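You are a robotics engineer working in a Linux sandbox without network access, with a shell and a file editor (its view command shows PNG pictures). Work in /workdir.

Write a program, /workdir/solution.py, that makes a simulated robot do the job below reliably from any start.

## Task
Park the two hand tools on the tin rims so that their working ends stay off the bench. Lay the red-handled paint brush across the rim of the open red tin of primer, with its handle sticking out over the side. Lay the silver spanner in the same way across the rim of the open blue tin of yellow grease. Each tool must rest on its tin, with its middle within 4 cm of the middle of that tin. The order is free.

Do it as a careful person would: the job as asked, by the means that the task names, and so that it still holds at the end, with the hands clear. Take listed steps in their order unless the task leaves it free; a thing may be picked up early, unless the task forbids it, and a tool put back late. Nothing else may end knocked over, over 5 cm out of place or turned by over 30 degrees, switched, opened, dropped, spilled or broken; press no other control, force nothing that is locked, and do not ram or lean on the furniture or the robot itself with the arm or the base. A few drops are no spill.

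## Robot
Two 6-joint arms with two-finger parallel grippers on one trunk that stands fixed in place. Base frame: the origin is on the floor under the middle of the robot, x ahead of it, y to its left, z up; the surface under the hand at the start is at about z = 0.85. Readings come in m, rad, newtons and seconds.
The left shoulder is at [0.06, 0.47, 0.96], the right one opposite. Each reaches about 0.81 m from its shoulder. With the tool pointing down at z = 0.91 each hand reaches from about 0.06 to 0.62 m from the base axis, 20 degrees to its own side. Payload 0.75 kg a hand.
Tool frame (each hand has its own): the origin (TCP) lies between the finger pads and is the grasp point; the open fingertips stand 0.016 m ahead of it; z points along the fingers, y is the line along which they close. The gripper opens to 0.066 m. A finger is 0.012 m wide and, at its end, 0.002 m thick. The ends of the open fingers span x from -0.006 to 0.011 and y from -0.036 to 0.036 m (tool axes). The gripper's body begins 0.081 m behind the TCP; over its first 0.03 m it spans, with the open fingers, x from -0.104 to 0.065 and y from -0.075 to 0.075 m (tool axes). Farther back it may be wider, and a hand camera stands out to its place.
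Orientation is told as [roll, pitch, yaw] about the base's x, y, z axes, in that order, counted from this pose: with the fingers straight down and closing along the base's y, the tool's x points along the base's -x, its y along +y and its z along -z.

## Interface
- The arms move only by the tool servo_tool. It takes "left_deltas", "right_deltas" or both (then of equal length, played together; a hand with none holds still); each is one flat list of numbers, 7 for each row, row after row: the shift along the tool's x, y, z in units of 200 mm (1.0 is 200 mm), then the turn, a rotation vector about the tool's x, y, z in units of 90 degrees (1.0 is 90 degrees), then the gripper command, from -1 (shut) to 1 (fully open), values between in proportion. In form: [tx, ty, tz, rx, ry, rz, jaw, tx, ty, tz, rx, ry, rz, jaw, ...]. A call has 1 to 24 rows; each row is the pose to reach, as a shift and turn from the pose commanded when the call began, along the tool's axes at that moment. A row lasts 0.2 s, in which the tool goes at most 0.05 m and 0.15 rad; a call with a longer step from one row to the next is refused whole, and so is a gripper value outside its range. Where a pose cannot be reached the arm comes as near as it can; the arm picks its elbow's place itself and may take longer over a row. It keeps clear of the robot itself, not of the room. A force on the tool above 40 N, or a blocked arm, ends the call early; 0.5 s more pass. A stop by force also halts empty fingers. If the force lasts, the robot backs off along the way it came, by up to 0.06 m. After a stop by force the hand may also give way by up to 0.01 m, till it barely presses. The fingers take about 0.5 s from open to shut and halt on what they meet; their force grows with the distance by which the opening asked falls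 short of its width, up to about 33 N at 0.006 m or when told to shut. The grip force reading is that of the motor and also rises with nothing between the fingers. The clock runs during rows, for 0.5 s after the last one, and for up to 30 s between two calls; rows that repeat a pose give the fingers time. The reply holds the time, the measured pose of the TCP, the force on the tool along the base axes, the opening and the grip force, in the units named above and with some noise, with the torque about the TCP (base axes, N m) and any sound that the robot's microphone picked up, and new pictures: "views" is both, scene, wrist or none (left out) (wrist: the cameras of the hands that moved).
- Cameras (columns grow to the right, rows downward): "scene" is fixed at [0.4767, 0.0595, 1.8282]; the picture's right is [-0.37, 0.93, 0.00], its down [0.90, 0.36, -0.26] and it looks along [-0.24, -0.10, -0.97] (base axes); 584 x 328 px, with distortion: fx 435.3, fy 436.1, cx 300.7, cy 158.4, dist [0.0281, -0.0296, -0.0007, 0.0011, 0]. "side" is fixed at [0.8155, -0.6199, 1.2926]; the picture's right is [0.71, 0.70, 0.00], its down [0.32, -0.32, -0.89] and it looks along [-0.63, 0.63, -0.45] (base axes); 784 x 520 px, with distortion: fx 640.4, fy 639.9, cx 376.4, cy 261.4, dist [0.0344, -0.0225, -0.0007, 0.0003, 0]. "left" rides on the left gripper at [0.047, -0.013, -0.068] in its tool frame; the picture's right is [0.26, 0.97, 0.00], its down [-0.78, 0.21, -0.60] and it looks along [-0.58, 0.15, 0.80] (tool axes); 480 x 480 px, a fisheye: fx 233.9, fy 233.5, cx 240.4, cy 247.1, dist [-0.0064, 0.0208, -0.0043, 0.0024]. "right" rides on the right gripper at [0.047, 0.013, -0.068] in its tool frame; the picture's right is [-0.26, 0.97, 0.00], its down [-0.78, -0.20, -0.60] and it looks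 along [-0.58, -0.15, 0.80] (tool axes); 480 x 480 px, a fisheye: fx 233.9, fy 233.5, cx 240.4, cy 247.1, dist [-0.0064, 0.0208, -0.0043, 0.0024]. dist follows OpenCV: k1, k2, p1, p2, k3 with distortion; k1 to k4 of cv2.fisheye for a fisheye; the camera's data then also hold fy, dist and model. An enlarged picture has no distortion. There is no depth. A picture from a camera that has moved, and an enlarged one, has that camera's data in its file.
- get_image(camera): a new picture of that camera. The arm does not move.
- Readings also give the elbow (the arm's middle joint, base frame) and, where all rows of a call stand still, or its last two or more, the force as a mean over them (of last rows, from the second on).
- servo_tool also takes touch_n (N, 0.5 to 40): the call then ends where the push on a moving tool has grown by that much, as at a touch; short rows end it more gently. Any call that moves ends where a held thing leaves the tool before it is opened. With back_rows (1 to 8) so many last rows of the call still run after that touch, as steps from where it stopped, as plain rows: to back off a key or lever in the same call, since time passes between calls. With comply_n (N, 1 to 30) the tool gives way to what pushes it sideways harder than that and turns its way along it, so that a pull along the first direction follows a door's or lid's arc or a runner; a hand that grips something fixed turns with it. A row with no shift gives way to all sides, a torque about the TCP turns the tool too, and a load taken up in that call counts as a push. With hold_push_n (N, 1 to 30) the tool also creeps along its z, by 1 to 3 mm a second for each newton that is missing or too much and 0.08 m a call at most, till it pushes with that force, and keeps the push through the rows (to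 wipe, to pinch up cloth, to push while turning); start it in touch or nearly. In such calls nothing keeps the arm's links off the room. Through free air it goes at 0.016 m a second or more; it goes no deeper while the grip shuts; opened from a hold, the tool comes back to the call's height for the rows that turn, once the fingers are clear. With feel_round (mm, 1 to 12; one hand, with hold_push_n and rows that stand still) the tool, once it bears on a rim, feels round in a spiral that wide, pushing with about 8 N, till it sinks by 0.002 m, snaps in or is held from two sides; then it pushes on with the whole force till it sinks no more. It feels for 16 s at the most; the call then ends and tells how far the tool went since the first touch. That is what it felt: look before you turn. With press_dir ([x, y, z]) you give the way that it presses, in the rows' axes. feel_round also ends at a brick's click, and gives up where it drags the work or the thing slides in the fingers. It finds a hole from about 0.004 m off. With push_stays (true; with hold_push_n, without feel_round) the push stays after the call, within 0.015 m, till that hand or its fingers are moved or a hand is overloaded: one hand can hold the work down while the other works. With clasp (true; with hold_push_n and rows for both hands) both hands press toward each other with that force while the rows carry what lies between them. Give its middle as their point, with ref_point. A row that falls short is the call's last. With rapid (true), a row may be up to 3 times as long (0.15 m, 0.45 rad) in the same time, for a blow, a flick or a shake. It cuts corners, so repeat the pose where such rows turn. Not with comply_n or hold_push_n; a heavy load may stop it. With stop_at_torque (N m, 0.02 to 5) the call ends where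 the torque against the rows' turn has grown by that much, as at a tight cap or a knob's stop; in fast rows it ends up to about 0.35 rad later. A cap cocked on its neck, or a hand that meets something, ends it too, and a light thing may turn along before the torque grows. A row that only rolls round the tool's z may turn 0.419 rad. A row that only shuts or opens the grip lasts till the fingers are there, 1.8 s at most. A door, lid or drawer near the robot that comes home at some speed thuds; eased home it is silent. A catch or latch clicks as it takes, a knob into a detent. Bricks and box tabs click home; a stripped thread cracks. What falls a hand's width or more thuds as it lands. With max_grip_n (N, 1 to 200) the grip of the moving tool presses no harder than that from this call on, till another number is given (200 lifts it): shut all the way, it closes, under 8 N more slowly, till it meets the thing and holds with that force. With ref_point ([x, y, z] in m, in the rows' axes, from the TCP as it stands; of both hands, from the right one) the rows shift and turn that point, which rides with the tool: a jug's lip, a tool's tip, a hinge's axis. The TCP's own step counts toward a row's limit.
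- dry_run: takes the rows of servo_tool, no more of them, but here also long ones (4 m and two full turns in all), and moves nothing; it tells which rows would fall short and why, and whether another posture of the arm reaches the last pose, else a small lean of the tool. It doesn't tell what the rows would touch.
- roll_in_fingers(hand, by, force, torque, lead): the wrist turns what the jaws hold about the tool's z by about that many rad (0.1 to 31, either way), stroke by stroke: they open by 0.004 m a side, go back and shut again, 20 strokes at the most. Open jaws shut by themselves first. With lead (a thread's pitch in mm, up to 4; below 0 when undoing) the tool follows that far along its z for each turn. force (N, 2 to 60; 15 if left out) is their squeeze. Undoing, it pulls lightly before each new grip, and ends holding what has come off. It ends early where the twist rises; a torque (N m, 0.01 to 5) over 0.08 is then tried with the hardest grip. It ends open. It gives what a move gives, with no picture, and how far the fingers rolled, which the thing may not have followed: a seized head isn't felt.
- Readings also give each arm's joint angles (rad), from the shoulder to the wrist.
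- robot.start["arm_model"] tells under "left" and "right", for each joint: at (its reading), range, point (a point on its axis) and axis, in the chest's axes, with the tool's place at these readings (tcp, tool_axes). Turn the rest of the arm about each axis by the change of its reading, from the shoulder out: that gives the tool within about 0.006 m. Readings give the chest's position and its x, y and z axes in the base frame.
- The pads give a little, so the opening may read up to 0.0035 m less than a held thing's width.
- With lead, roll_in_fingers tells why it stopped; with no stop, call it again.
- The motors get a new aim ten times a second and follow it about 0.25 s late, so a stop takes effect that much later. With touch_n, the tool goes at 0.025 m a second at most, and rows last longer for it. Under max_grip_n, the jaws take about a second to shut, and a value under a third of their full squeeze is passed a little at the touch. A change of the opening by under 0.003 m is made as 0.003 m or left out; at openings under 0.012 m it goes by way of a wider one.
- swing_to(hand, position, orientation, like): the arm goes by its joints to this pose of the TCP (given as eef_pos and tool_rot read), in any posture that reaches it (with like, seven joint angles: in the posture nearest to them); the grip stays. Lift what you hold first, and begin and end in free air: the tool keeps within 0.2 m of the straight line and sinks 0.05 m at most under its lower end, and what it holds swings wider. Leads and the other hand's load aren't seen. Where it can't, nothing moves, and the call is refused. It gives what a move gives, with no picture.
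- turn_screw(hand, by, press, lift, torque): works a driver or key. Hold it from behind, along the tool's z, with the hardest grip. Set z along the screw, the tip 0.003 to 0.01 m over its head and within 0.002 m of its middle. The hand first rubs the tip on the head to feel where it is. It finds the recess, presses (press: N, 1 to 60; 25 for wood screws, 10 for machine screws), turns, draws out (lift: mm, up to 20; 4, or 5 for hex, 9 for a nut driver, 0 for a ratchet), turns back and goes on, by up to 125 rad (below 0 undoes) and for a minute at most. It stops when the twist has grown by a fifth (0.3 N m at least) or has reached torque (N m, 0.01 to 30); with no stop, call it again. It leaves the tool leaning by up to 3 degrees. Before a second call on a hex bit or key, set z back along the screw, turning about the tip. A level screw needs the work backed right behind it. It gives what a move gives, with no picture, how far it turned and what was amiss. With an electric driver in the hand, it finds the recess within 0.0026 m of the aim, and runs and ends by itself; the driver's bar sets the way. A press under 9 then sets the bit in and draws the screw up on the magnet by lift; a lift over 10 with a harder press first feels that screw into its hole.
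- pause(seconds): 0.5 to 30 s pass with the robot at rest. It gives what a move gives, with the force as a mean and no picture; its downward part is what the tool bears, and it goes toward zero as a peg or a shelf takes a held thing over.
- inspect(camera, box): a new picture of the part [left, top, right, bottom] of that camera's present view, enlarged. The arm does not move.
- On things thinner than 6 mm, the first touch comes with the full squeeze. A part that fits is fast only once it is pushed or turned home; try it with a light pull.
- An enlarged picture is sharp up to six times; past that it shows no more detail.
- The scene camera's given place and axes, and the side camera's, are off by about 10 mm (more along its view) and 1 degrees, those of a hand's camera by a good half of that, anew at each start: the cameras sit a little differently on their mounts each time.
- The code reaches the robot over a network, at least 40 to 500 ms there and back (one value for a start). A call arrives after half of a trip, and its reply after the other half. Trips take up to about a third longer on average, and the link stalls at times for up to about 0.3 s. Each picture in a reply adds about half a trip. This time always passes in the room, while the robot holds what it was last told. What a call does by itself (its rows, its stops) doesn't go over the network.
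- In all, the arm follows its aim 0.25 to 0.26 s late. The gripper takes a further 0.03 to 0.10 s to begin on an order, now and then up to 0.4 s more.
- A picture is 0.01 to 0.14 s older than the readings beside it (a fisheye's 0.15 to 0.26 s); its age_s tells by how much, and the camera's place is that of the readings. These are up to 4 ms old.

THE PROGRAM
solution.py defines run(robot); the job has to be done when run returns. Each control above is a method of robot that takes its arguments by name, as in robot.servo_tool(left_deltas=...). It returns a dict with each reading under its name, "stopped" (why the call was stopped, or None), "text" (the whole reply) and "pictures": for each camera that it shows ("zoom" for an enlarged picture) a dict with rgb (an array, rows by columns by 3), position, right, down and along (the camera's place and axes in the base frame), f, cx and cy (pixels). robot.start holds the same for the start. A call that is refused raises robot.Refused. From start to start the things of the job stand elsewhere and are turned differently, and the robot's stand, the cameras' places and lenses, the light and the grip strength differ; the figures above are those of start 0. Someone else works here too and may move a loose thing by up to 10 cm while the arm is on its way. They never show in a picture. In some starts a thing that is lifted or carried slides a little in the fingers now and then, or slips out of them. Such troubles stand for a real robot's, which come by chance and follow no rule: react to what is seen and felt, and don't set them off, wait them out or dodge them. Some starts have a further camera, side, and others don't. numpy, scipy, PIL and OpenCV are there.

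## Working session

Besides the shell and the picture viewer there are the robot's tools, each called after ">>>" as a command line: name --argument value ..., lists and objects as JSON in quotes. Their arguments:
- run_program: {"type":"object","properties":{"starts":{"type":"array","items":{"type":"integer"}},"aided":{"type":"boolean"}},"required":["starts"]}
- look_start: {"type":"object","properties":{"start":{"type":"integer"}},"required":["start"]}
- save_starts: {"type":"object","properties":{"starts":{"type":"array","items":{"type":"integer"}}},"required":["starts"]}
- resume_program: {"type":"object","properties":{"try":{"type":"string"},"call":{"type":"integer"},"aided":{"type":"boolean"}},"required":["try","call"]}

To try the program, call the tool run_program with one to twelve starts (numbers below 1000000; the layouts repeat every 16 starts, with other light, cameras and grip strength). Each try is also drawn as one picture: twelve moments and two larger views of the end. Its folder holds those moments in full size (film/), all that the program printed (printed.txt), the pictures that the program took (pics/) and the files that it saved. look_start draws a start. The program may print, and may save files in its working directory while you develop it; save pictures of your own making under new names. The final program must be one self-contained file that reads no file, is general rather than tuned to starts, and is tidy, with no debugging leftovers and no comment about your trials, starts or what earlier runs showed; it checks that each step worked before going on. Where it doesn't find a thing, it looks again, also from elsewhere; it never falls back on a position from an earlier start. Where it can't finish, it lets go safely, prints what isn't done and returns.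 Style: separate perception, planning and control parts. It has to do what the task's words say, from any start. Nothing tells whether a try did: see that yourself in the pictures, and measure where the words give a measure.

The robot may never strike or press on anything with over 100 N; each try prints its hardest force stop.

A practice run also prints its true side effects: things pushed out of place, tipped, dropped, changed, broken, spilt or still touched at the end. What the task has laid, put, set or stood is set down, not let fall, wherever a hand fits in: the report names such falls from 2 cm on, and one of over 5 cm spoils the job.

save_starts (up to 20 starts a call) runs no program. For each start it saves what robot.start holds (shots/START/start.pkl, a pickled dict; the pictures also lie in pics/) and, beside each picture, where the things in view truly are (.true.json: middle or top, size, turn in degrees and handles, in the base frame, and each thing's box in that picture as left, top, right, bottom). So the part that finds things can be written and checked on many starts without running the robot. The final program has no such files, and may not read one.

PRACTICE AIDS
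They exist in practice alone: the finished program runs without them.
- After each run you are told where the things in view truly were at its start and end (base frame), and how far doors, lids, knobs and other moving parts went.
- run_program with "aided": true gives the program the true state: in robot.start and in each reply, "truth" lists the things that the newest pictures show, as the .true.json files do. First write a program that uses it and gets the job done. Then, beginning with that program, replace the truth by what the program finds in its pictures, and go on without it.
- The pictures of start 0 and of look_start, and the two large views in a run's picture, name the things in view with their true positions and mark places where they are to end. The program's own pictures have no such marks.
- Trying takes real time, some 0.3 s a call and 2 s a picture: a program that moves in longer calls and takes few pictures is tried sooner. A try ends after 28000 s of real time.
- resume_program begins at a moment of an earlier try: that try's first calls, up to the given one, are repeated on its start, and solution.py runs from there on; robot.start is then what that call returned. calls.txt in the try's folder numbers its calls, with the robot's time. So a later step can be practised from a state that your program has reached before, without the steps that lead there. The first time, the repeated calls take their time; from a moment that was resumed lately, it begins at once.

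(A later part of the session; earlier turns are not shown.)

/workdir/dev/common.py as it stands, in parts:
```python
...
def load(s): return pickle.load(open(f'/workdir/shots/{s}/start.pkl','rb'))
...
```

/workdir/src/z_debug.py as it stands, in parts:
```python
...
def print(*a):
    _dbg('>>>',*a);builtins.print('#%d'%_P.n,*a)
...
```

```bash
cd /workdir && cat src/d_control.py; cat src/z_debug.py
```

```text
# ------------------------------------------------------------------- control

ATTEMPTS = 10               # for each tool
EMPTY = 0.007               # shut fingers that read less than this hold nothing
LOOKOUTS = ((0.30, 0.24, 1.15, 0.0), (0.30, 0.40, 1.10, 0.5), (0.34, 0.13, 1.08, -0.5), (0.22, 0.30, 1.06, 0.0))


class Setback(Exception):
    """A step did not turn out as planned."""


@dataclass
class Load:
    """The tool that a hand holds."""
    job: Job
    in_hand: Pose
    taken_from: np.ndarray


class Arm:
    """One arm: it keeps the commanded pose, the latest readings and its camera's calibration."""

    def __init__(self, robot, side):
        self.robot, self.side = robot, side
        self.outward = 1 if side == "left" else -1
        self.reach = Reach(robot.start["arm_model"][side], np.array(robot.start["chest position"]))
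        self.jaw, self.load = 1.0, None
        self._read(robot.start)
        self.commanded = self.pose
        picture = robot.start["pictures"][side]
        self.hand_from_camera = camera_pose(picture).inverse() @ self.pose
        self.mount_errors = []
        self._calibrate(picture)

    @property
    def tip(self):
        return self.pose(TIP)

    def _read(self, reply):
        self.pose = Pose(np.array(reply[f"{self.side}_eef_pos"]), attitude(*reply[f"{self.side}_tool_rot"][::-1]))
        self.width = reply[f"{self.side}_width"]

    def _play(self, poses):
        origin = self.commanded.inverse()
        rows = []
        for pose in poses:
            step = origin @ pose
            rows += [*(step.p / 0.2), *(Rotation.from_matrix(step.R).as_rotvec() / (np.pi / 2)), self.jaw]
        try:
            reply = self.robot.servo_tool(**{f"{self.side}_deltas": [float(value) for value in rows]})
        except self.robot.Refused as refusal:
            raise Setback(f"the {self.side} arm refused a move: {refusal}") from refusal
        self._read(reply)
        self.commanded = self.pose if reply["stopped"] else poses[-1]
        if self.load and self.width < EMPTY:
            name, self.load = self.load.job.tool.name, None
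            raise Setback(f"the {name} slipped out of the fingers")
        if reply["stopped"]:
            raise Setback(f"the {self.side} arm was stopped: {reply['stopped']}")

    def move(self, goal, step=0.035, turn_step=0.13):
        """Command a straight move, turning the way round that the last joint allows."""
        start, goal = self.commanded, self.reach.nearest(goal)
        first, last = angles_of(start.R), angles_of(goal.R)
        first[0], last[0] = (self.reach.bearing(pose) + self.reach.twist(pose) for pose in (start, goal))
        if abs(wrap(last[0] - first[0])) < 0.35:
            last[0] = first[0] + wrap(last[0] - first[0])
        count = int(max(np.linalg.norm(goal.p - start.p) / step, np.linalg.norm(last - first) / turn_step)) + 1
        poses = [Pose(start.p + share * (goal.p - start.p), attitude(*(first + share * (last - first))))
                 for share in np.arange(1, count + 1) / count] + [goal]
        for index in range(0, len(poses), 22):
            self._play(poses[index:index + 22])

    def steer(self, goal, step=0.02):
        """Move by what the readings lack of the goal, which takes out the arm's sag and friction."""
        self.move(Pose(self.commanded.p + goal.p - self.pose.p, goal.R), step, 0.1)

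    def rise(self, by):
        """Go straight up until the readings show that much more height."""
        top = self.pose.p[2] + by
        for _ in range(3):
            lack = top - self.pose.p[2]
            if lack < 0.004:
                break
            self.move(self.commanded.shifted((lack + 0.003) * UP), 0.015)

    def feel_down(self, most):
        """Sink in short steps until the hand stalls on something, or by this much at most."""
        step = 0.002
        heights, under_way = [self.pose.p[2]] * 2, False
        for _ in range(int(most / step) + 12):
            self.move(self.commanded.shifted(-step * UP))
            heights.append(self.pose.p[2])
            pace = (heights[-3] - heights[-1]) / (2 * step)
            if pace < 0.27 and (under_way or self.pose.p[2] - self.commanded.p[2] > 0.014):
                break
            if heights[0] - heights[-1] >= most:
                break
            under_way = under_way or pace > 0.75
        # Take the push off; the joints' friction keeps the hand in its place.
        self.move(self.commanded.shifted(max(0.0, self.pose.p[2] - self.commanded.p[2] - 0.002) * UP))

    def grip(self, opening):
        self.jaw = float(np.clip(2 * opening / FULL_OPENING - 1, -1, 1))
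        self._play([self.commanded] * 3)

    def _calibrate(self, picture):
        error = calibrate_mount(picture, self.pose, self.width)
        if error is not None:
            self.mount_errors.append(error)

    def look(self):
        picture = self.robot.get_image(camera=self.side)["pictures"][self.side]
        self.pose = camera_pose(picture) @ self.hand_from_camera
        if len(self.mount_errors) < 3 and self.width > 0.06:
            self._calibrate(picture)
        error = np.median(self.mount_errors, axis=0) if self.mount_errors else np.zeros(3)
        return View(picture, self.pose, self.width, error)

    def go_to_lookout(self, x, y, z, yaw):
        self.move(Pose(np.array([x, self.outward * y, z]), attitude(self.outward * yaw, -0.26)))

    def stand_aside(self):
        self.move(Pose(np.array([0.30, self.outward * 0.42, 1.12]), attitude(0.0)))


class Worker:
    """Both arms and what is known of the bench: scene maps each thing to its last seen pose."""

    def __init__(self, robot):
        self.arms = {side: Arm(robot, side) for side in ("left", "right")}
        self.reaches = {side: arm.reach for side, arm in self.arms.items()}
        self.scene = {}

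    def survey(self):
        """Look over the bench, from further places while something is missing."""
        finds = []
        for lookout in LOOKOUTS:
            for arm in self.arms.values():
                arm.go_to_lookout(*lookout)
            finds += [(arm.pose.p, find_things(arm.look())) for arm in self.arms.values()]
            self.scene = merge_finds(finds)
            if len(self.scene) == 2 * len(JOBS):
                break

    def sight_tin(self, view, tin):
        """Find a tin again in a close view; True if it is there."""
        seen = follow(view_for(tin, view, self.scene), tin, self.scene[tin], 0.2)
        if seen:
            self.scene[tin] = seen.pose
        return seen is not None

    def sight_tool(self, arm, job, height_slack=0.015):
        """Look at a lying tool, and at the tins near it."""
        view = arm.look()
        for shape, pose in self.scene.items():
            if shape.is_round and apart(pose.p, self.scene[job.tool].p) < 0.19:
                self.sight_tin(view, shape)
        seen = follow(view_for(job.tool, view, self.scene), job.tool, self.scene[job.tool], 0.25, height_slack)
        if seen is None:
            raise Setback(f"the {job.tool.name} is no longer where it was")
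        self.scene[job.tool] = seen.pose
        return view

    def sight_load(self, arm, over_tin=False):
        """Measure how the tool sits in the fingers and, if asked, where its tin is; False if that isn't seen."""
        view, load, job = arm.look(), arm.load, arm.load.job
        self.scene[job.tool] = arm.pose @ load.in_hand
        found = not over_tin or self.sight_tin(view, job.tin)
        if not found:
            seen = locate(view_for(job.tin, view, self.scene), job.tin, self.scene[job.tin].p, 0.14, (), 0.25)
            if seen:
                self.scene[job.tin], found = seen.pose, True
        seen = follow(view_for(job.tool, view, self.scene), job.tool, self.scene[job.tool], 0.2, 0.004)
        if seen and is_between_fingers(job.tool, arm.pose.inverse() @ seen.pose):
            self.scene[job.tool], load.in_hand = seen.pose, arm.pose.inverse() @ seen.pose
        return found

    def line_up(self, job):
        """Hover over the tool until a close look bears out the planned grasp."""
        grasp = plan_grasp(job, self.scene, self.reaches)
        if grasp is None:
            raise Setback(f"the {job.tool.name} is out of reach")
        arm = self.arms[grasp.side]
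        for other in self.arms.values():
            if other is not arm:
                other.stand_aside()
        for _ in range(3):
            hover = grasp.hand(job.tool, self.scene[job.tool], HOVER_GAP)
            arm.move(hover.shifted(max(0.0, BENCH_Z + HOVER_GAP - hover(TIP)[2]) * UP))
            view = self.sight_tool(arm, job)
            grasp = plan_grasp(job, self.scene, self.reaches, view, [arm.side])
            if grasp is None:
                raise Setback(f"the {job.tool.name} is out of the {arm.side} arm's reach")
            goal = grasp.hand(job.tool, self.scene[job.tool])
            if apart(goal(TIP), arm.tip) < 0.035 and Rotation.from_matrix(goal.R.T @ hover.R).magnitude() < 0.15:
                break
        return arm, grasp

    def reach_down(self, arm, job, grasp):
        """Bring the open fingers down on both sides of the tool, looking at each stage."""
        def look():
            before = self.scene[job.tool]
            self.sight_tool(arm, job, 0.006)
            now = self.scene[job.tool]
            if apart(now([grasp.x, 0, 0]), before([grasp.x, 0, 0])) > 0.013 or abs(wrap(now.heading - before.heading)) > 0.15:
                raise Setback(f"the {job.tool.name} has moved")
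            return now.inverse()(arm.tip) - [grasp.x, 0, -job.tool.rest_z]

        arm.grip(grasp.opening)
        arm.move(grasp.hand(job.tool, self.scene[job.tool], 0.07))
        look()
        for gap in (0.04, 0.027, 0.024, 0.023):
            arm.steer(grasp.hand(job.tool, self.scene[job.tool], gap))
            along, across, above = look()
            if above < 0.034 and abs(across) < 0.003 and abs(along) < 0.005:
                break
        else:
            if abs(across) > (grasp.opening - grasp.width) / 2:
                raise Setback(f"the fingers do not line up with the {job.tool.name}")
        goal = grasp.hand(job.tool, self.scene[job.tool], 0.012)
        arm.steer(goal, 0.008)
        arm.feel_down(arm.pose.p[2] - goal.p[2] + 0.012 + 0.005)
        along, across, above = look()
        if abs(across) > grasp.opening / 2 - 0.003 or abs(along) > 0.015 or above > job.tool.rest_z + 0.005:
            raise Setback(f"the fingers are not round the {job.tool.name}")

    def take(self, arm, job, grasp):
        arm.grip(0.0)
        if not EMPTY < arm.width < grasp.width + 0.008:
            raise Setback(f"the fingers did not get hold of the {job.tool.name}")
        tool = self.scene[job.tool]
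        centred = tool.shifted(tool.R[:, 1] * tool.inverse()(arm.tip)[1])
        arm.load = Load(job, arm.pose.inverse() @ centred, tool.p)
        self.sight_load(arm)

    def lift(self, arm, goal):
        """Raise the load until all of it clears what lies on the way to a place; returns that height."""
        job = arm.load.job
        height = carry_height(job, arm.tip, goal, self.scene)
        for _ in range(3):
            lack = height - underside(job.tool, arm.pose @ arm.load.in_hand)
            if lack < 0.008:
                break
            arm.rise(lack)
            self.sight_load(arm)
        return height

    def carry(self, arm, laid):
        """Lift the load and bring it over the pose that it is to lie in."""
        height = self.lift(arm, laid.p) + arm.load.job.tool.rest_z + 0.004
        arm.move(laid.shifted((height - laid.p[2]) * UP) @ arm.load.in_hand.inverse(), 0.02, 0.1)

    def bring_over_tin(self, arm):
        """Carry the load to its tin, wherever that now is; returns the heading to lay it in."""
        load, job = arm.load, arm.load.job
        for _ in range(3):
            cost, heading = best_lay(job, load.in_hand, arm.reach.twist(arm.pose), arm.reach, self.scene, self.reaches)
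            if not np.isfinite(cost):
                raise Setback(f"the {job.tin.name} is out of the {arm.side} arm's reach")
            self.carry(arm, laid_pose(job, self.scene[job.tin], heading, load.in_hand))
            if not self.sight_load(arm, over_tin=True):
                self.search_tin(arm)
            elif apart(self.scene[job.tool].p, self.scene[job.tin].p) < 0.04:
                return heading
        raise Setback(f"the {job.tool.name} did not get over the {job.tin.name}")

    def search_tin(self, arm):
        """Look where the fingers and the load have hidden the bench."""
        job, over = arm.load.job, arm.commanded
        for offset in ([-0.11, 0, 0], [-0.05, 0.09, 0], [-0.05, -0.09, 0]):
            arm.move(over.shifted(over.R @ offset * [1, 1, 0] + 0.03 * UP), 0.02)
            if self.sight_load(arm, over_tin=True):
                return
        del self.scene[job.tin]
        raise Setback(f"the {job.tin.name} is no longer where it was")

    def lower_onto_tin(self, arm, heading):
        """Lower the load until the rim bears it; False if it is not on the middle of the tin."""
        load, job = arm.load, arm.load.job

        def laid():
            return laid_pose(job, self.scene[job.tin], heading, load.in_hand)

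        def miss():
            return apart(self.scene[job.tool].p, laid().p) if self.sight_load(arm, over_tin=True) else np.inf

        def gap():
            return height_over_rim(job, self.scene[job.tool], self.scene[job.tin])

        for height in (0.022, 0.016, 0.015):
            arm.steer(laid().shifted(height * UP) @ load.in_hand.inverse())
            off = miss()
            if off > 0.03:
                return False
            if off < 0.007 and gap() < 0.024:
                break
        arm.feel_down(gap() + 0.008)
        return miss() < 0.013 and gap() < 0.012

    def release(self, arm):
        arm.load = None
        arm.grip(arm.width + 0.024)
        arm.rise(0.07)
        arm.grip(FULL_OPENING)

    def park(self, job):
        arm, grasp = self.line_up(job)
        if is_parked(job, self.scene):
            return
        self.reach_down(arm, job, grasp)
        self.take(arm, job, grasp)
        for _ in range(3):
            if self.lower_onto_tin(arm, self.bring_over_tin(arm)):
                self.release(arm)
                return
        raise Setback(f"the {job.tool.name} did not come to rest on the middle of the {job.tin.name}")

    def set_aside(self, arm):
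        """Lay the load on the bench: near its tin, for the other hand, or else where it came from."""
        load, job = arm.load, arm.load.job
        near = self.scene[job.tin].p if job.tin in self.scene else load.taken_from
        spot = best_spot(job, load.in_hand, arm.reach.twist(arm.pose), arm.reach, self.scene, self.reaches, near)
        self.carry(arm, spot)
        self.sight_load(arm)
        arm.steer(spot.shifted(0.025 * UP) @ load.in_hand.inverse(), 0.01)
        arm.feel_down(0.045)
        self.release(arm)

    def recover(self):
        """Empty both hands without letting anything fall, and raise them clear of the bench."""
        for arm in self.arms.values():
            for _ in range(3):
                try:
                    if arm.load:
                        self.set_aside(arm)
                    elif arm.jaw < 1 and arm.width > EMPTY:
                        arm.grip(arm.width + 0.01)
                    arm.rise(RIM_Z + 0.07 - arm.tip[2])
                    if arm.jaw < 1:
                        arm.grip(FULL_OPENING)
                    break
                except Setback as setback:
                    print(f"While clearing the hands: {setback}.")


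def run(robot):
    worker = Worker(robot)
    tried = dict.fromkeys(JOBS, 0)
    for _ in range(ATTEMPTS * len(JOBS) + 1):
        try:
            worker.survey()
            to_do = [job for job in JOBS if job.tool in worker.scene and job.tin in worker.scene
                     and not is_parked(job, worker.scene) and tried[job] < ATTEMPTS]
            if not to_do:
                for arm in worker.arms.values():
                    arm.stand_aside()
                break
            job = min(to_do, key=tried.get)
            tried[job] += 1
            worker.park(job)
        except Setback as setback:
            print(f"Setback: {setback}.")
            worker.recover()
    for job in JOBS:
        if is_parked(job, worker.scene):
            off = apart(worker.scene[job.tool].p, worker.scene[job.tin].p)
            print(f"The {job.tool.name} rests on the {job.tin.name}, {1000 * off:.0f} mm from its middle.")
        else:
            print(f"Not done: the {job.tool.name} is not seen resting on the {job.tin.name}.")


# ---- dev only
import pickle, time, traceback, builtins
np.set_printoptions(precision=1, suppress=True, linewidth=220)
_OUT=None
def _dbg(*a):
    builtins.print(*a,file=_OUT,flush=True)
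def print(*a):
    _dbg('>>>',*a);builtins.print('#%d'%_P.n,*a)
_NAMES={'paint brush':'paint brush','spanner':'seventeen millimetre spanner','primer tin':'open primer tin','grease tin':'open grease tin'}
class _Proxy:
    def __init__(s,robot):
        s._r=robot;s.start=robot.start;s.Refused=robot.Refused;s.n=0;s.log=[];s.truth={};s.fits=[]
        s._note('start',{},robot.start)
    def _note(s,name,kw,r):
        for t in r.get('truth',[]) or []: s.truth[t['name']]=t
        for c,p in r.get('pictures',{}).items(): p['tag']='%03d_%s'%(s.n,c)
        s.log.append((s.n,name,kw,{k:v for k,v in r.items() if k not in('pictures','text')}))
    def __getattr__(s,name):
        def call(**kw):
            r=getattr(s._r,name)(**kw);s.n+=1;s._note(name,kw,r);return r
        return call
_P=None
_play0=Arm._play
def _play(self,poses):
    try: _play0(self,poses)
    finally:
        r=_P.log[-1][3];g=poses[-1]
        if 'time' in r: _dbg(' #%d t%.0f %s n%d cmd'%(_P.n,r['time'],self.side[0],len(poses)),g.p*1000,np.degrees(angles_of(g.R)).round().astype(int),'lag',(self.pose.p-g.p)*1000,'F',np.array(r[self.side+'_ft_force']).round().astype(int),'w%.1f'%(self.width*1000),'g%.0f'%r[self.side+'_gripper_force'],r['stopped'] or '',r.get('sound',''))
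Arm._play=_play
def _report(kind,view,shape,s,dt):
    t=_P.truth.get(_NAMES[shape.name]);line='   %s %s %s: '%(view.lens.get('tag'),kind[:3],shape.name[-7:])
    _P.fits.append((view.lens.get('tag'),shape.name,None if s is None else (s.pose.p,s.pose.R,s.support,s.in_view),view.camera.p,None if view.hand is None else (view.hand.p,view.hand.R),t))
    if s is None: line+='none'
    else:
        line+='p %s h%.0f sl%.1f s%.2f v%.2f'%((s.pose.p*1000).round().astype(int),np.degrees(s.pose.heading),np.degrees(s.pose.slope),s.support,s.in_view)
        if kind=='follow':
            line+=' tip@%s'%((s.pose.inverse()(view.hand(TIP))+[0,0,0 if shape.is_round else shape.rest_z])*1000)
            if not shape.is_round: line+=' rel%.0f'%np.degrees((view.hand.inverse()@s.pose).slope)
    if t: line+=' | true %s y%.0f t%.0f'%((np.array(t['centre'])*1000).round().astype(int),t['yaw'],t.get('tilt',0))
    _dbg(line,'%.1fs'%dt if dt>1.5 else '')
def _wrap(name):
    f=globals()[name]
    def g(view,shape,*a,**k):
        t0=time.process_time();s=f(view,shape,*a,**k);_report(name,view,shape,s,time.process_time()-t0);return s
    globals()[name]=g
for _n in('locate','follow'): _wrap(_n)
def _show(name):
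    f=globals()[name]
    def g(*a,**k):
        t0=time.process_time();s=f(*a,**k);o=s
        if isinstance(s,np.ndarray): o=s*1000
        if isinstance(s,Grasp): o='%s x%.0f open%.0f flip%.0f pitch%.0f roll%.0f'%(s.side,s.x*1000,s.opening*1000,*np.degrees([s.flip,s.pitch,s.roll]))
        if isinstance(s,Pose): o='%s h%.0f'%(s.p*1000,np.degrees(s.heading))
        _dbg('   ',name,o,'%.1fs'%(time.process_time()-t0));return s
    globals()[name]=g
_show('plan_grasp');_show('calibrate_mount');_show('best_spot')
def _step(cls,name):
    f=getattr(cls,name)
    def g(self,*a,**k):
        _dbg('--',name);r=f(self,*a,**k)
        if name=='lower_onto_tin': _dbg('-- ->',r)
        return r
    setattr(cls,name,g)
for _n in('survey','line_up','reach_down','take','bring_over_tin','search_tin','lower_onto_tin','release','set_aside'): _step(Worker,_n)
_step(Arm,'feel_down')
_run=run
def run(robot):
    global _P,_OUT
    _OUT=open('dbg.txt','w')
    _P=_Proxy(robot)
    try: _run(_P)
    finally:
        pickle.dump((_P.log,_P.fits),open('log.pkl','wb'))
```

```bash
cd /workdir && ls runs runs/007_start14 && cut -c1-200 runs/007_start14/dbg.txt | sed -n 1,330p | grep -v "^ #.* n2 cmd" | head -230
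```

```text
runs:
002_start0
003_start9
004_start0
004_start1
004_start15
004_start6
005_start1
005_start15
005_start2
005_start6
006_start15
007_start10
007_start11
007_start12
007_start13
007_start14
007_start3
007_start4
007_start5
007_start7
007_start8
008_start0

runs/007_start14:
calls.txt
dbg.txt
film
film.png
log.pkl
pics
printed.txt
solution.py
    calibrate_mount [-1.5 -2.   2.2] 0.7s
    calibrate_mount [-2.3 -0.9  1.2] 0.7s
-- survey
 #1 t4 l n7 cmd [ 300.  240. 1150.] [  0 -15   0] lag [ 0.9 -2.1 -9.1] F [ 1 -1 -8] w66.0 g0  
 #2 t6 r n8 cmd [ 300. -240. 1150.] [  0 -15   0] lag [ 0.6  2.3 -1.8] F [ 9 12  9] w66.0 g0  
    calibrate_mount [-1.7 -2.   2.7] 0.8s
   003_left loc mer tin: p [377 358 892] h-1 sl0.3 s1.00 v1.00 | true [370 366 870] y-90 t0 
   003_left loc ase tin: p [303  62 892] h-2 sl1.7 s1.00 v1.00 | true [301  67 870] y-171 t0 
   003_left loc t brush: p [336 217 869] h-152 sl0.2 s0.98 v1.00 | true [330 222 858] y-151 t0 3.9s
   003_left loc spanner: none | true [ 331 -170  854] y-123 t0 1.6s
    calibrate_mount [-2.3 -0.9  1.7] 0.7s
   004_right loc mer tin: none | true [370 366 870] y-90 t0 
   004_right loc ase tin: p [323  52 879] h13 sl-0.6 s1.00 v0.69 | true [301  67 870] y-171 t0 
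   004_right loc t brush: none | true [330 222 858] y-151 t0 3.9s
   004_right loc spanner: p [ 346 -186  849] h-125 sl0.4 s0.99 v1.00 | true [ 331 -170  854] y-123 t0 1.6s
-- line_up
    plan_grasp left x-30 open43 flip180 pitch0 roll0 0.1s
 #5 t22 r n7 cmd [ 300. -420. 1120.] [0 0 0] lag [ 3.1 -0.9 -0.8] F [13  4  9] w66.0 g0  
 #6 t24 l n7 cmd [363.6 231.2 976.2] [28  0  0] lag [0.1 0.3 5.9] F [ 1 -2  7] w66.0 g0  
    calibrate_mount [-1.6 -2.   2.3] 0.7s
   007_left fol mer tin: p [376 363 888] h0 sl1.0 s1.00 v0.71 tip@[ -11.9 -131.7   76.5] | true [370 366 870] y-90 t0 
   007_left fol ase tin: none | true [301  67 870] y-171 t0 
   007_left fol t brush: p [337 221 861] h-152 sl-0.7 s0.95 v0.92 tip@[-30.    4.4 112.5] rel-0 | true [330 222 858] y-151 t0 
    plan_grasp left x-30 open43 flip180 pitch0 roll0 0.0s
-- reach_down
 #8 t26 l n3 cmd [363.6 231.2 976.2] [28  0  0] lag [0.1 0.7 4.7] F [-2  1  4] w42.9 g0  
 #9 t28 l n3 cmd [364.2 235.8 939.2] [28  0  0] lag [ 1.4 -0.6  6.1] F [ 1 -1  7] w42.9 g0  
   010_left fol mer tin: p [375 363 888] h-0 sl1.0 s1.00 v0.41 tip@[  -9.1 -128.4   40. ] | true [370 366 870] y-90 t0 
   010_left fol ase tin: none | true [301  67 870] y-171 t0 
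   010_left fol t brush: p [336 222 860] h-152 sl-1.2 s0.98 v0.86 tip@[-33.6   1.6  77. ] rel1 | true [330 222 858] y-151 t0 
 #11 t29 l n3 cmd [361.8 236.6 902.2] [28  0  0] lag [ 2.4 -0.5  6.2] F [ 1 -2  7] w42.9 g0  
   012_left fol mer tin: p [374 364 888] h-1 sl1.1 s1.00 v0.27 tip@[  -8.8 -127.8    4.3] | true [370 366 870] y-90 t0 
   012_left fol ase tin: none | true [301  67 870] y-171 t0 
   012_left fol t brush: p [350 261 859] h-153 sl-1.2 s0.82 v0.87 tip@[-1.7 27.1 42.7] rel1 | true [345 261 858] y-152 t0 
>>> Setback: the paint brush has moved.
 #13 t33 l n3 cmd [361.8 236.6 902.2] [28  0  0] lag [ 2.  -0.2  5.5] F [ 2 -2  1] w53.1 g0  
 #14 t35 l n6 cmd [361.8 236.6 973.5] [28  0  0] lag [ -0.7   1.9 -11.1] F [ 1  0 -9] w53.1 g0  
 #15 t36 l n3 cmd [361.8 236.6 990.1] [28  0  0] lag [ -0.3   1.5 -11.3] F [ 1  0 -9] w53.1 g0  
 #16 t38 l n3 cmd [361.8 236.6 990.1] [28  0  0] lag [-0.2  1.3 -9.9] F [ 5 -3 -6] w66.0 g0  
-- survey
 #17 t40 l n6 cmd [ 300.  240. 1150.] [  0 -15   0] lag [  0.2  -2.5 -10. ] F [ 1 -3 -7] w66.0 g0  
 #18 t42 r n7 cmd [ 300. -240. 1150.] [  0 -15   0] lag [-3.8 -4.8  2.7] F [ -7 -10 -11] w66.0 g0  
   019_left loc mer tin: p [377 358 892] h-3 sl0.4 s1.00 v1.00 | true [370 366 870] y-90 t0 
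   019_left loc ase tin: p [303  61 893] h0 sl1.8 s1.00 v1.00 | true [301  67 870] y-171 t0 
   019_left loc t brush: p [351 255 870] h-153 sl0.3 s0.97 v1.00 | true [345 261 858] y-152 t0 3.3s
   019_left loc spanner: none | true [ 331 -170  854] y-123 t0 
    calibrate_mount [-2.3 -0.9  1.1] 0.6s
   020_right loc mer tin: none | true [370 366 870] y-90 t0 
   020_right loc ase tin: p [324  52 878] h13 sl-0.6 s0.99 v0.74 | true [301  67 870] y-171 t0 
   020_right loc t brush: none | true [345 261 858] y-152 t0 3.6s
   020_right loc spanner: p [ 346 -186  849] h-125 sl0.4 s0.99 v1.00 | true [ 331 -170  854] y-123 t0 
-- line_up
    plan_grasp right x3 open35 flip180 pitch-12 roll0 0.1s
 #21 t56 l n7 cmd [ 300.  420. 1120.] [0 0 0] lag [ 2.  -1.6 -1. ] F [11 -3  7] w66.0 g0  
 #22 t58 r n9 cmd [ 342.8 -190.7  965.9] [ 55 -12   0] lag [0.6 0.4 8.9] F [2 2 7] w66.0 g0  
   023_right fol spanner: p [ 336 -175  847] h-123 sl0.6 s0.99 v0.98 tip@[  7.5  15.5 115.4] rel-14 | true [ 331 -170  854] y-123 t0 
    plan_grasp right x3 open35 flip180 pitch-12 roll0 0.1s
-- reach_down
 #24 t60 r n3 cmd [ 342.8 -190.7  965.9] [ 55 -12   0] lag [ 0.7 -0.1  7.4] F [1 3 7] w35.0 g0  
 #25 t61 r n3 cmd [ 332.8 -179.6  929.1] [ 57 -12   0] lag [2.8 1.  9.9] F [4 1 9] w35.0 g0  
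   026_right fol spanner: p [ 335 -173  848] h-123 sl0.3 s0.99 v0.94 tip@[ 2.3  4.6 78.2] rel-13 | true [ 331 -170  854] y-123 t0 
 #27 t63 r n3 cmd [ 329.1 -178.4  890.9] [ 57 -12   0] lag [2.9 1.3 9.2] F [4 2 8] w35.0 g0  
   028_right fol spanner: p [ 334 -171  848] h-122 sl0.3 s0.99 v0.90 tip@[ 4.   2.9 39.6] rel-13 | true [ 331 -170  854] y-123 t0 
   030_right fol spanner: p [ 333 -170  848] h-122 sl0.1 s1.00 v0.87 tip@[ 2.2  1.8 27. ] rel-13 | true [ 331 -170  854] y-123 t0 
 #31 t66 r n3 cmd [ 326.6 -176.1  863.3] [ 58 -12   0] lag [3.4 2.2 9.3] F [3 2 7] w35.0 g0  
-- feel_down
   038_right fol spanner: p [ 332 -170  849] h-122 sl0.1 s0.99 v0.83 tip@[2.9 0.4 5.8] rel-13 | true [ 331 -170  854] y-123 t0 
-- take
 #39 t74 r n3 cmd [ 326.6 -176.1  864.1] [ 58 -12   0] lag [2.5 1.9 2.1] F [7 5 3] w13.5 g25  
   040_right fol spanner: p [ 333 -169  848] h-122 sl-0.1 s1.00 v0.58 tip@[ 3.9 -0.3  5.7] rel-13 | true [ 331 -170  854] y-123 t0 
-- bring_over_tin
 #41 t77 r n7 cmd [ 326.6 -176.1  940.8] [ 58 -12   0] lag [ -3.2  -2.5 -11.9] F [  0   0 -12] w13.5 g25  
   043_right fol spanner: p [ 327 -174  925] h-122 sl0.7 s0.95 v0.58 tip@[ 3.7 -0.4  5.3] rel-11 | true [ 323 -173  930] y-122 t1 
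 #44 t82 r n13 cmd [320.7  48.  943.4] [60 -9 -1] lag [ 0.2 -1.7  3.2] F [-14 -30  -8] w13.5 g25  
   045_right fol ase tin: p [306  65 887] h15 sl-0.1 s0.98 v0.56 tip@[ 10.2 -22.7  42.7] | true [301  67 870] y-171 t0 
   045_right fol spanner: p [324  50 929] h-120 sl2.6 s0.88 v0.59 tip@[ 3.7 -0.4  5.4] rel-11 | true [320  51 934] y-119 t3 
-- lower_onto_tin
 #46 t83 r n3 cmd [302.8  62.7 927.4] [ 60 -10  -1] lag [2.  0.4 8.6] F [3 5 6] w13.5 g25  
   047_right fol ase tin: p [305  65 888] h14 sl1.4 s1.00 v0.61 tip@[ 1.1 -3.  31.5] | true [301  67 870] y-171 t0 
   047_right fol spanner: p [308  67 918] h-120 sl0.9 s0.97 v0.58 tip@[ 3.9 -0.3  5.3] rel-11 | true [304  68 924] y-119 t2 
   049_right fol ase tin: p [305  66 889] h12 sl1.5 s0.98 v0.55 tip@[-2.7 -4.1 12. ] | true [301  67 870] y-171 t0 
   049_right fol spanner: p [305  65 900] h-120 sl1.3 s0.98 v0.58 tip@[ 3.7 -0.3  5. ] rel-11 | true [301  65 904] y-119 t3 
-- feel_down
   056_right fol ase tin: p [304  66 889] h13 sl1.2 s1.00 v0.54 tip@[-2.9 -3.8  3.4] | true [301  67 870] y-171 t0 
   056_right fol spanner: p [304  65 891] h-120 sl1.3 s0.97 v0.59 tip@[ 3.7 -0.3  4.9] rel-11 | true [301  66 895] y-119 t3 
-- -> True
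-- release
 #57 t93 r n3 cmd [299.5  61.4 907.1] [ 60 -10  -2] lag [1.2 0.1 0.8] F [4 6 2] w37.3 g0  
 #58 t95 r n6 cmd [299.5  61.4 980.1] [ 60 -10  -2] lag [ 0.1 -1.7 -7.2] F [ -9 -20 -10] w37.3 g0  
 #60 t98 r n3 cmd [299.5  61.4 988.1] [ 60 -10  -2] lag [ 0.4 -1.9 -0.7] F [ -8 -21  -8] w66.0 g0  
-- survey
 #61 t100 l n7 cmd [ 300.  240. 1150.] [  0 -15   0] lag [-4.3  3.   0.5] F [ -7   9 -10] w66.0 g0  
 #62 t103 r n11 cmd [ 300. -240. 1150.] [  0 -15   0] lag [-0.2  3.3 -2.4] F [ 8 12  6] w66.0 g0  
   063_left loc mer tin: p [377 358 892] h-2 sl0.4 s1.00 v1.00 | true [370 366 870] y-90 t0 
   063_left loc ase tin: p [303  61 892] h1 sl2.1 s0.89 v1.00 | true [301  67 870] y-171 t0 
   063_left loc t brush: p [351 255 870] h-153 sl0.0 s0.97 v1.00 | true [345 261 858] y-152 t0 3.3s
   063_left loc spanner: p [303  59 893] h-120 sl-0.6 s0.97 v0.82 | true [300  65 892] y-119 t0 1.7s
   064_right loc mer tin: none | true [370 366 870] y-90 t0 
   064_right loc ase tin: p [323  52 879] h3 sl-0.3 s0.84 v0.72 | true [301  67 870] y-171 t0 
   064_right loc t brush: none | true [345 261 858] y-152 t0 3.4s
   064_right loc spanner: p [324  55 875] h-121 sl0.8 s0.96 v1.00 | true [300  65 892] y-119 t0 1.9s
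-- line_up
    plan_grasp left x-30 open43 flip180 pitch-12 roll0 0.1s
 #65 t117 r n7 cmd [ 300. -420. 1120.] [0 0 0] lag [ 2.4 -0.7 -1.9] F [13  4  8] w66.0 g0  
 #66 t119 l n7 cmd [375.7 267.6 977.4] [ 27 -12   0] lag [-1.3 -1.3  6.1] F [-1 -1  5] w66.0 g0  
   067_left fol mer tin: p [375 363 890] h-2 sl1.0 s1.00 v0.84 tip@[  6.7 -95.7  76.8] | true [370 366 870] y-90 t0 
   067_left fol t brush: p [351 261 863] h-153 sl-0.4 s0.96 v0.83 tip@[-27.4   5.7 113.1] rel-12 | true [345 261 858] y-152 t0 
    plan_grasp left x-30 open43 flip180 pitch-12 roll0 0.0s
-- reach_down
 #68 t121 l n3 cmd [375.7 267.6 977.4] [ 27 -12   0] lag [-1.2 -0.8  5.1] F [ 1 -1  6] w42.9 g0  
 #69 t122 l n3 cmd [376.  273.5 940.2] [ 27 -12   0] lag [ 0.8 -1.7  5.5] F [ 0 -2  6] w42.9 g0  
   070_left fol mer tin: p [374 363 890] h-3 sl1.0 s0.99 v0.74 tip@[ 10.7 -89.7  39.3] | true [370 366 870] y-90 t0 
   070_left fol t brush: p [350 261 861] h-153 sl-1.1 s0.95 v0.79 tip@[-32.9   1.2  76.7] rel-11 | true [345 261 858] y-152 t0 
 #71 t124 l n3 cmd [373.7 275.1 903.5] [ 27 -12   0] lag [ 1.6 -1.5  6.6] F [1 0 6] w42.9 g0  
   072_left fol mer tin: p [373 364 890] h-2 sl1.0 s0.97 v0.60 tip@[  7.5 -88.1   3.2] | true [370 366 870] y-90 t0 
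   072_left fol t brush: p [349 262 860] h-153 sl-1.3 s0.91 v0.70 tip@[-32.8   0.1  41.7] rel-11 | true [345 261 858] y-152 t0 
   074_left fol mer tin: p [373 364 890] h-1 sl1.0 s1.00 v0.55 tip@[  6.8 -87.4 -12.3] | true [370 366 870] y-90 t0 
   074_left fol t brush: p [348 262 860] h-153 sl-1.3 s0.92 v0.61 tip@[-32.6   0.   26.5] rel-11 | true [345 261 858] y-152 t0 
 #75 t127 l n3 cmd [370.2 274.6 874.2] [ 27 -12   0] lag [3.3 0.  6.3] F [2 0 6] w42.9 g0  
-- feel_down
   085_left fol mer tin: p [371 364 891] h-4 sl0.6 s0.61 v0.40 tip@[ 10.2 -88.5 -40.4] | true [371 369 870] y-89 t0 
   085_left fol t brush: p [348 262 860] h-153 sl-1.2 s0.87 v0.60 tip@[-30.1   1.4   0.3] rel-12 | true [345 261 858] y-152 t0 
-- take
 #86 t138 l n3 cmd [370.2 274.6 865.9] [ 27 -12   0] lag [ 1.6 -0.8  2.3] F [ 1 -2  3] w22.8 g25  
   087_left fol t brush: p [348 262 860] h-154 sl-1.2 s0.78 v0.49 tip@[-29.7   0.4   0.1] rel-11 | true [344 262 858] y-152 t0 
-- bring_over_tin
 #88 t142 l n7 cmd [370.2 274.6 945.7] [ 27 -12   0] lag [ -1.3   2.3 -10.9] F [  2  -2 -10] w22.8 g25  
   090_left fol t brush: p [344 265 940] h-154 sl-0.5 s0.74 v0.43 tip@[-29.8   0.4   0.1] rel-11 | true [340 265 938] y-152 t2 
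 #91 t146 l n7 cmd [387.8 378.9 945.7] [ 41 -10  -4] lag [ 0.5 -1.  -4.7] F [14 -6 -1] w22.8 g25  
   092_left fol mer tin: p [374 370 892] h-5 sl1.0 s1.00 v0.42 tip@[16.8 10.4 33.8] | true [371 369 870] y-89 t0 
   092_left fol t brush: p [368 360 935] h-140 sl0.9 s0.77 v0.30 tip@[-29.8   0.1  -0.1] rel-11 | true [364 357 932] y-138 t3 
-- lower_onto_tin
   094_left fol mer tin: p [373 370 891] h-4 sl1.1 s1.00 v0.45 tip@[18.  16.  27.1] | true [371 369 870] y-89 t0 
   094_left fol t brush: p [368 365 927] h-140 sl0.1 s0.76 v0.31 tip@[-29.9   0.1  -0. ] rel-11 | true [365 363 924] y-138 t3 
   096_left fol mer tin: p [373 369 891] h-4 sl1.4 s1.00 v0.47 tip@[18.7 17.  20.3] | true [371 369 870] y-89 t0 
   096_left fol t brush: p [369 366 920] h-140 sl-0.7 s0.76 v0.30 tip@[-29.9   0.   -0.1] rel-11 | true [365 363 918] y-138 t4 
-- feel_down
   110_left fol mer tin: p [372 369 891] h-4 sl1.5 s1.00 v0.51 tip@[20.8 17.8  0.7] | true [371 369 870] y-89 t0 
   110_left fol t brush: p [370 366 901] h-140 sl-0.7 s0.78 v0.27 tip@[-30.4   0.   -0.4] rel-12 | true [367 364 898] y-138 t4 
-- -> True
-- release
 #111 t169 l n3 cmd [388.5 385.1 905.9] [ 41 -12  -3] lag [ 2.  -0.5  2. ] F [2 2 1] w46.5 g0  
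 #112 t171 l n6 cmd [388.5 385.1 978.9] [ 41 -12  -3] lag [-1.3  0.9 -9.9] F [ 1  0 -9] w46.5 g0  
 #114 t174 l n3 cmd [388.5 385.1 990.8] [ 41 -12  -3] lag [-0.8  0.5 -7.3] F [ 0  0 -9] w65.7 g0  
-- survey
 #115 t176 l n8 cmd [ 300.  240. 1150.] [  0 -15   0] lag [-2.2  1.2  1. ] F [ -6  10 -12] w65.7 g0  
 #116 t178 r n7 cmd [ 300. -240. 1150.] [  0 -15   0] lag [-4.3 -5.5  1.8] F [ -7 -10  -8] w66.0 g0  
   117_left loc mer tin: p [379 361 891] h-2 sl0.2 s0.75 v1.00 | true [371 369 870] y-89 t0 
   117_left loc ase tin: p [303  61 892] h1 sl2.2 s0.91 v1.00 | true [301  67 870] y-171 t0 
   117_left loc t brush: p [375 356 904] h-140 sl-1.4 s0.87 v0.73 | true [367 364 898] y-138 t0 3.8s
   117_left loc spanner: p [303  59 894] h-120 sl-0.5 s0.95 v0.81 | true [300  65 892] y-119 t0 1.8s
   118_right loc mer tin: none | true [371 369 870] y-89 t0 
   118_right loc ase tin: p [324  53 878] h-0 sl-0.3 s0.85 v0.73 | true [301  67 870] y-171 t0 
   118_right loc t brush: none | true [367 364 898] y-138 t0 3.0s
   118_right loc spanner: p [325  56 875] h-121 sl0.8 s0.97 v1.00 | true [300  65 892] y-119 t0 1.8s
 #119 t192 l n7 cmd [ 300.  420. 1120.] [0 0 0] lag [ 2.4 -0.6 -1.2] F [10 -3  6] w65.7 g0  
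 #120 t194 r n7 cmd [ 300. -420. 1120.] [0 0 0] lag [ 2.8 -0.1 -2. ] F [12  4  8] w66.0 g0  
>>> The paint brush rests on the primer tin, 6 mm from its middle.
>>> The spanner rests on the grease tin, 2 mm from its middle.
```

```bash
cd /workdir && cat dev/t_look.py; cat dev/common.py; cat dev/t_find.py; cat dev/replay.py; cat runs/008_start0/printed.txt | cut -c1-600 | head -60
```

```text
import sys; sys.path.insert(0,'/workdir/dev')
from replay import *
d=load(0);V={};M={};RE={}
for side in('left','right'):
    R,t=hand(d,side);H=Pose(t,R);V[side]=View(d['pictures'][side],H,.066);M[side]=H.inverse()@V[side].camera
    RE[side]=Reach(d['arm_model'][side],np.array(d['chest position']))
    V[side].seen=cv2.erode(V[side].seen,np.ones((25,25),np.uint8),borderValue=0)
C=np.array([[x,y,.87] for x in np.arange(.22,.461,.04) for y in np.arange(-.50,.42,.04)])
ring=np.array([[np.cos(a),np.sin(a),0] for a in np.arange(0,6.28,.4)]+[[0,0,0]])*.11
def cover(x,y,z,yaw,pitch,roll):
    best=np.zeros(len(C));sp=[]
    for side,o in(('left',1),('right',-1)):
        H=Pose(np.array([x,o*y,z]),attitude(o*yaw,pitch,o*roll));v=V[side];v.camera=H@M[side];sp.append(RE[side].spare(H))
        best=np.maximum(best,np.nan_to_num(v.sample(v.seen,v.project(C[:,None]+ring))).mean(1))
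    return best,min(sp)
out=[]
for a in product((.24,.28,.32,.36,.4),(.16,.2,.24,.28),(1.10,1.15,1.2),(-.6,-.3,0,.3),(0,-.13,-.26,-.4),(-.3,-.15,0,.15)):
    b,sp=cover(*a)
    if sp>.03: out.append((b.mean(),np.percentile(b,5),sp,a))
for o in sorted(out,reverse=True)[:14]: print(np.round(o[:3],3).tolist(),o[3])
print([ (np.round(o[:3],3).tolist(),o[3]) for o in sorted(out,reverse=True) if o[3][2]<1.16][:6])
b,sp=cover(.3,.24,1.15,0,-.26,0);print(b.mean(),np.percentile(b,5),sp)
import pickle,json,glob,numpy as np,cv2
from scipy.spatial.transform import Rotation as Rot
from scipy.optimize import least_squares
def load(s): return pickle.load(open(f'/workdir/shots/{s}/start.pkl','rb'))
def truth(s,cam): return json.load(open(f'/workdir/shots/{s}/pics/000_{cam}.true.json'))['things']
def camR(p):
    R=np.array([p['right'],p['down'],p['along']],float).T
    u,_,v=np.linalg.svd(R); return u@v
def proj(p,P,R=None,t=None):
    R=camR(p) if R is None else R; t=np.array(p['position']) if t is None else t
    q=(np.asarray(P)-t)@R
    d=p.get('dist',[0]*5); fy=p.get('fy',p['f'])
    if p.get('model')=='fisheye':
        r=np.hypot(q[...,0],q[...,1])+1e-12; th=np.arctan2(r,q[...,2])
        td=th*(1+d[0]*th**2+d[1]*th**4+d[2]*th**6+d[3]*th**8)
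        x=q[...,0]/r*td;y=q[...,1]/r*td
    else:
        a=q[...,0]/q[...,2];b=q[...,1]/q[...,2];r2=a*a+b*b
        k=1+d[0]*r2+d[1]*r2**2+d[4]*r2**3
        x=a*k+2*d[2]*a*b+d[3]*(r2+2*a*a);y=b*k+d[2]*(r2+2*b*b)+2*d[3]*a*b
    return np.stack([p['cx']+p['f']*x,p['cy']+fy*y],-1)
def corners(t):
    s=np.array(t['size'])/2
    c=np.array([[i,j,k] for i in(-1,1) for j in(-1,1) for k in(-1,1)])*s
    if 'tin' not in t['name']:
        c=Rot.from_euler('z',t['yaw'],degrees=True).apply(c)
        c=np.array([[i,j,k] for i in(-1,1) for j in(-1,1) for k in(-1,1)])*np.abs(c).max(0)
    return c+t['centre']
def fit_true(p,things,verbose=False):
    H,W=p['rgb'].shape[:2]
    th=[t for t in things if 'box' in t and 'size' in t and t.get('tilt',0)==0 and any(k in t['name'] for k in ('tin','plate','shield','block','card','note'))]
    R0=camR(p);t0=np.array(p['position'])
    def res(x):
        R=Rot.from_rotvec(x[:3]).as_matrix()@R0; out=[]
        for t in th:
            u=proj(p,corners(t),R,t0+x[3:])
            b=np.r_[u.min(0),u.max(0)]
            for i in range(4):
                if 1<t['box'][i]<(W,H,W,H)[i]-2: out.append(b[i]-t['box'][i])
        return np.array(out)
    r=least_squares(res,np.zeros(6),loss='soft_l1',x_scale=[.01]*3+[.003]*3)
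    return Rot.from_rotvec(r.x[:3]).as_matrix()@R0,t0+r.x[3:],r.x,r.fun
def pic(f):
    p=json.load(open(f+'.json'));p['rgb']=np.ascontiguousarray(cv2.imread(f+'.png')[...,::-1])
    for k in('position','right','down','along'):p[k]=np.array(p[k])
    return p
R0=np.diag([-1.,1,-1])
def hand(r,side): return Rot.from_euler('xyz',r[side+'_tool_rot']).as_matrix()@R0,np.array(r[side+'_eef_pos'])
import sys,time; sys.path.insert(0,'/workdir/dev')
from replay import *
for run in sys.argv[1:]:
    run='/workdir/runs/'+run
    log,F=pickle.load(open(f'{run}/log.pkl','rb'))
    files=sorted(f[:-4] for f in glob.glob(f'{run}/pics/*.png') if '/000_' not in f)
    calls=[n for n,name,kw,r in log if name=='get_image'];fileof=dict(zip(calls,files));last=log[0][3];err={};T={}
    for tag,name,s,camp,h,t in F: err[tag[4:]]=Pose(*h).R.T@(camp-pic(fileof[int(tag[:3])])['position'])
    for n,name,kw,r in log:
        for t in r.get('truth') or []: T[t['name']]=t
        if name!='get_image': last=r;continue
        side=kw['camera'];R,p=hand(last,side)
        if p[2]<1.03: continue
        v=View(pic(fileof[n]),Pose(p,R),last[side+'_width'],err[side]);t0=time.time()
        got=[];loc=locate
        def spy(view,shape,*a,**k):
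            s=loc(view,shape,*a,**k);got.append((shape,s));return s
        import replay;replay.locate=spy;f=find_things(v);replay.locate=loc
        print(run[-8:],n,side,' | '.join(sh.name[-7:]+(' -' if s is None else ' %s h%.0f sl%.0f s%.2f v%.2f'%((s.pose.p*1000).round().astype(int),np.degrees(s.pose.heading),np.degrees(s.pose.slope),s.support,s.in_view)) for sh,s in got),[bool(is_parked(j,f)) for j in JOBS],'%.1fs'%(time.time()-t0),flush=True)
import sys; sys.path.insert(0,'/workdir/dev')
from common import *
from mont import tile
exec(''.join(open('/workdir/src/'+f).read() for f in('a_head.py','b_perception.py','c_planning.py')))
np.set_printoptions(precision=1,suppress=True,linewidth=200)
SH={s.name:s for s in(BRUSH,SPANNER,PRIMER,GREASE)}
def fits(run):
    log,F=pickle.load(open(f'{run}/log.pkl','rb'));W={'left':.066,'right':.066};widths={}
    for n,name,kw,r in log:
        for s in W: W[s]=r.get(s+'_width',W[s])
        widths[n]=dict(W)
    files=sorted(f[:-4] for f in glob.glob(f'{run}/pics/*.png') if '/000_' not in f)
    calls=[n for n,name,kw,r in log if name=='get_image']
    assert len(files)==len(calls),(len(files),len(calls))
    fileof=dict(zip(calls,files))
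    for tag,name,s,camp,hand_,t in F:
        n=int(tag[:3]);p=pic(fileof[n] if n else f'{run}/pics/{tag}')
        if hand_ is None: v=View(p)
        else:
            H=Pose(*hand_);v=View(p,H,widths[int(tag[:3])][tag[4:]],H.R.T@(camp-p['position']))
        yield tag,SH[name],s,v,t
def overlay(v,items,k=2):
    im=cv2.resize(v.lens['rgb'],None,fx=k,fy=k,interpolation=cv2.INTER_CUBIC)
    m=cv2.resize(v.seen,None,fx=k,fy=k)==0;im[m,2]=np.minimum(im[m,2].astype(int)+50,255)
    for sh,pose in items:
        for u in v.project(pose(sh.points)):
            if abs(u).max()<5000: cv2.circle(im,tuple(np.round((u+.5)*k-.5).astype(int)),2,(0,255,255) if sh.is_round else (255,0,255),-1)
    return im
if __name__=='__main__':
    ims=[]
    for spec in sys.argv[2:]:
        run,tags=spec.split(':');run='/workdir/runs/'+run;by={}
        for tag,sh,s,v,t in fits(run):
            if str(int(tag[:3])) in tags.split(','):
                by.setdefault(tag,(v,[]))
                if s: by[tag][1].append((sh,Pose(s[0],s[1])))
        for tag,(v,items) in by.items(): ims.append((run[-7:]+' '+tag,overlay(v,items)))
    c=int(sys.argv[1]);cv2.imwrite('/workdir/dev/v.png',tile(ims,c,1700//c,1700//c)[...,::-1])
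[0.3144, 0.1631, 1.078]
[-0.35, 0, 0] [0.471 0.163 1.074] [0.016, 0.017, 0.0] None | ['left hand out of reach, approached as far as the arm can: row 5 (row 5: the arm is stretched; short by 0.018 m and 0.0 rad)', "left joints allow a turn about the tool's z of: [3.665, -2.269]"]
[0, 0, 0] [0.472 0.162 1.077] [0.007, 0.007, 0.0] None | ["left joints allow a turn about the tool's z of: [3.665, -2.269]"]
[0.35, 0, 0] [0.123 0.162 1.075] [0.027, 0.002, 0.0] None | ["left joints allow a turn about the tool's z of: [4.363, -1.571]"]
[0.25, -0.14, 0] [-0.118  0.032  1.078] [0.012, -0.011, 0.0] None | ["left hand out of reach, approached as far as the arm can: row 10 (row 10: the arm would meet the robot's body; short by 0.013 m and 0.0 rad)", "left joints allow a turn about the tool's z of: [0.524, 0.0]"]
[0, 0, 0] [-0.118  0.032  1.078] [0.011, -0.011, 0.0] None | ["left joints allow a turn about the tool's z of: [0.524, 0.0]"]
[-0.25, 0.14, 0] [0.132 0.169 1.078] [0.024, 0.0, 0.0] None | ["left joints allow a turn about the tool's z of: [4.363, -1.571]"]
```

```bash
cd /workdir && python3 - <<'E'
import json,glob,collections
import numpy as np
D=collections.defaultdict(list)
for f in glob.glob('shots/*/pics/000_*.true.json'):
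    for t in json.load(open(f))['things']:
        D[t['name']].append(t)
for n,ts in D.items():
    c=np.array([t.get('centre',t.get('top')) for t in ts]);s=ts[0].get('size')
    print(n,len(ts),c.min(0),c.max(0),s)
E
```

```text
paint brush 80 [0.272 0.045 0.858] [0.403 0.244 0.858] [0.22, 0.051, 0.017]
open primer tin 80 [0.259 0.195 0.87 ] [0.423 0.366 0.87 ] [0.111, 0.111, 0.04]
seventeen millimetre spanner 80 [ 0.231 -0.465  0.854] [ 0.427 -0.121  0.854] [0.202, 0.035, 0.008]
open grease tin 80 [ 0.245 -0.168  0.87 ] [0.392 0.116 0.87 ] [0.111, 0.111, 0.04]
bare stop plate 80 [0.475 0.073 0.854] [0.575 0.284 0.854] [0.18, 0.12, 0.008]
sanding block 80 [0.295 0.353 0.865] [0.395 0.564 0.865] [0.11, 0.062, 0.03]
spatter shield 80 [ 0.435 -0.37   0.851] [ 0.535 -0.27   0.851] [0.16, 0.11, 0.003]
bronze slide plate 80 [ 0.475 -0.187  0.854] [0.575 0.024 0.854] [0.16, 0.09, 0.008]
oversprayed earth plate 72 [0.475 0.353 0.852] [0.575 0.564 0.852] [0.18, 0.12, 0.005]
grease pad 28 [ 0.69  -0.13   0.866] [ 0.74  -0.03   0.866] None
job card 12 [ 0.375 -0.58   0.851] [ 0.425 -0.53   0.851] [0.127, 0.076, 0.002]
anti-spatter spray trigger 12 [ 0.735 -0.284  1.075] [ 0.785 -0.233  1.075] None
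wire brush 8 [0.345 0.72  0.87 ] [0.345 0.77  0.87 ] [0.266, 0.03, 0.04]
```

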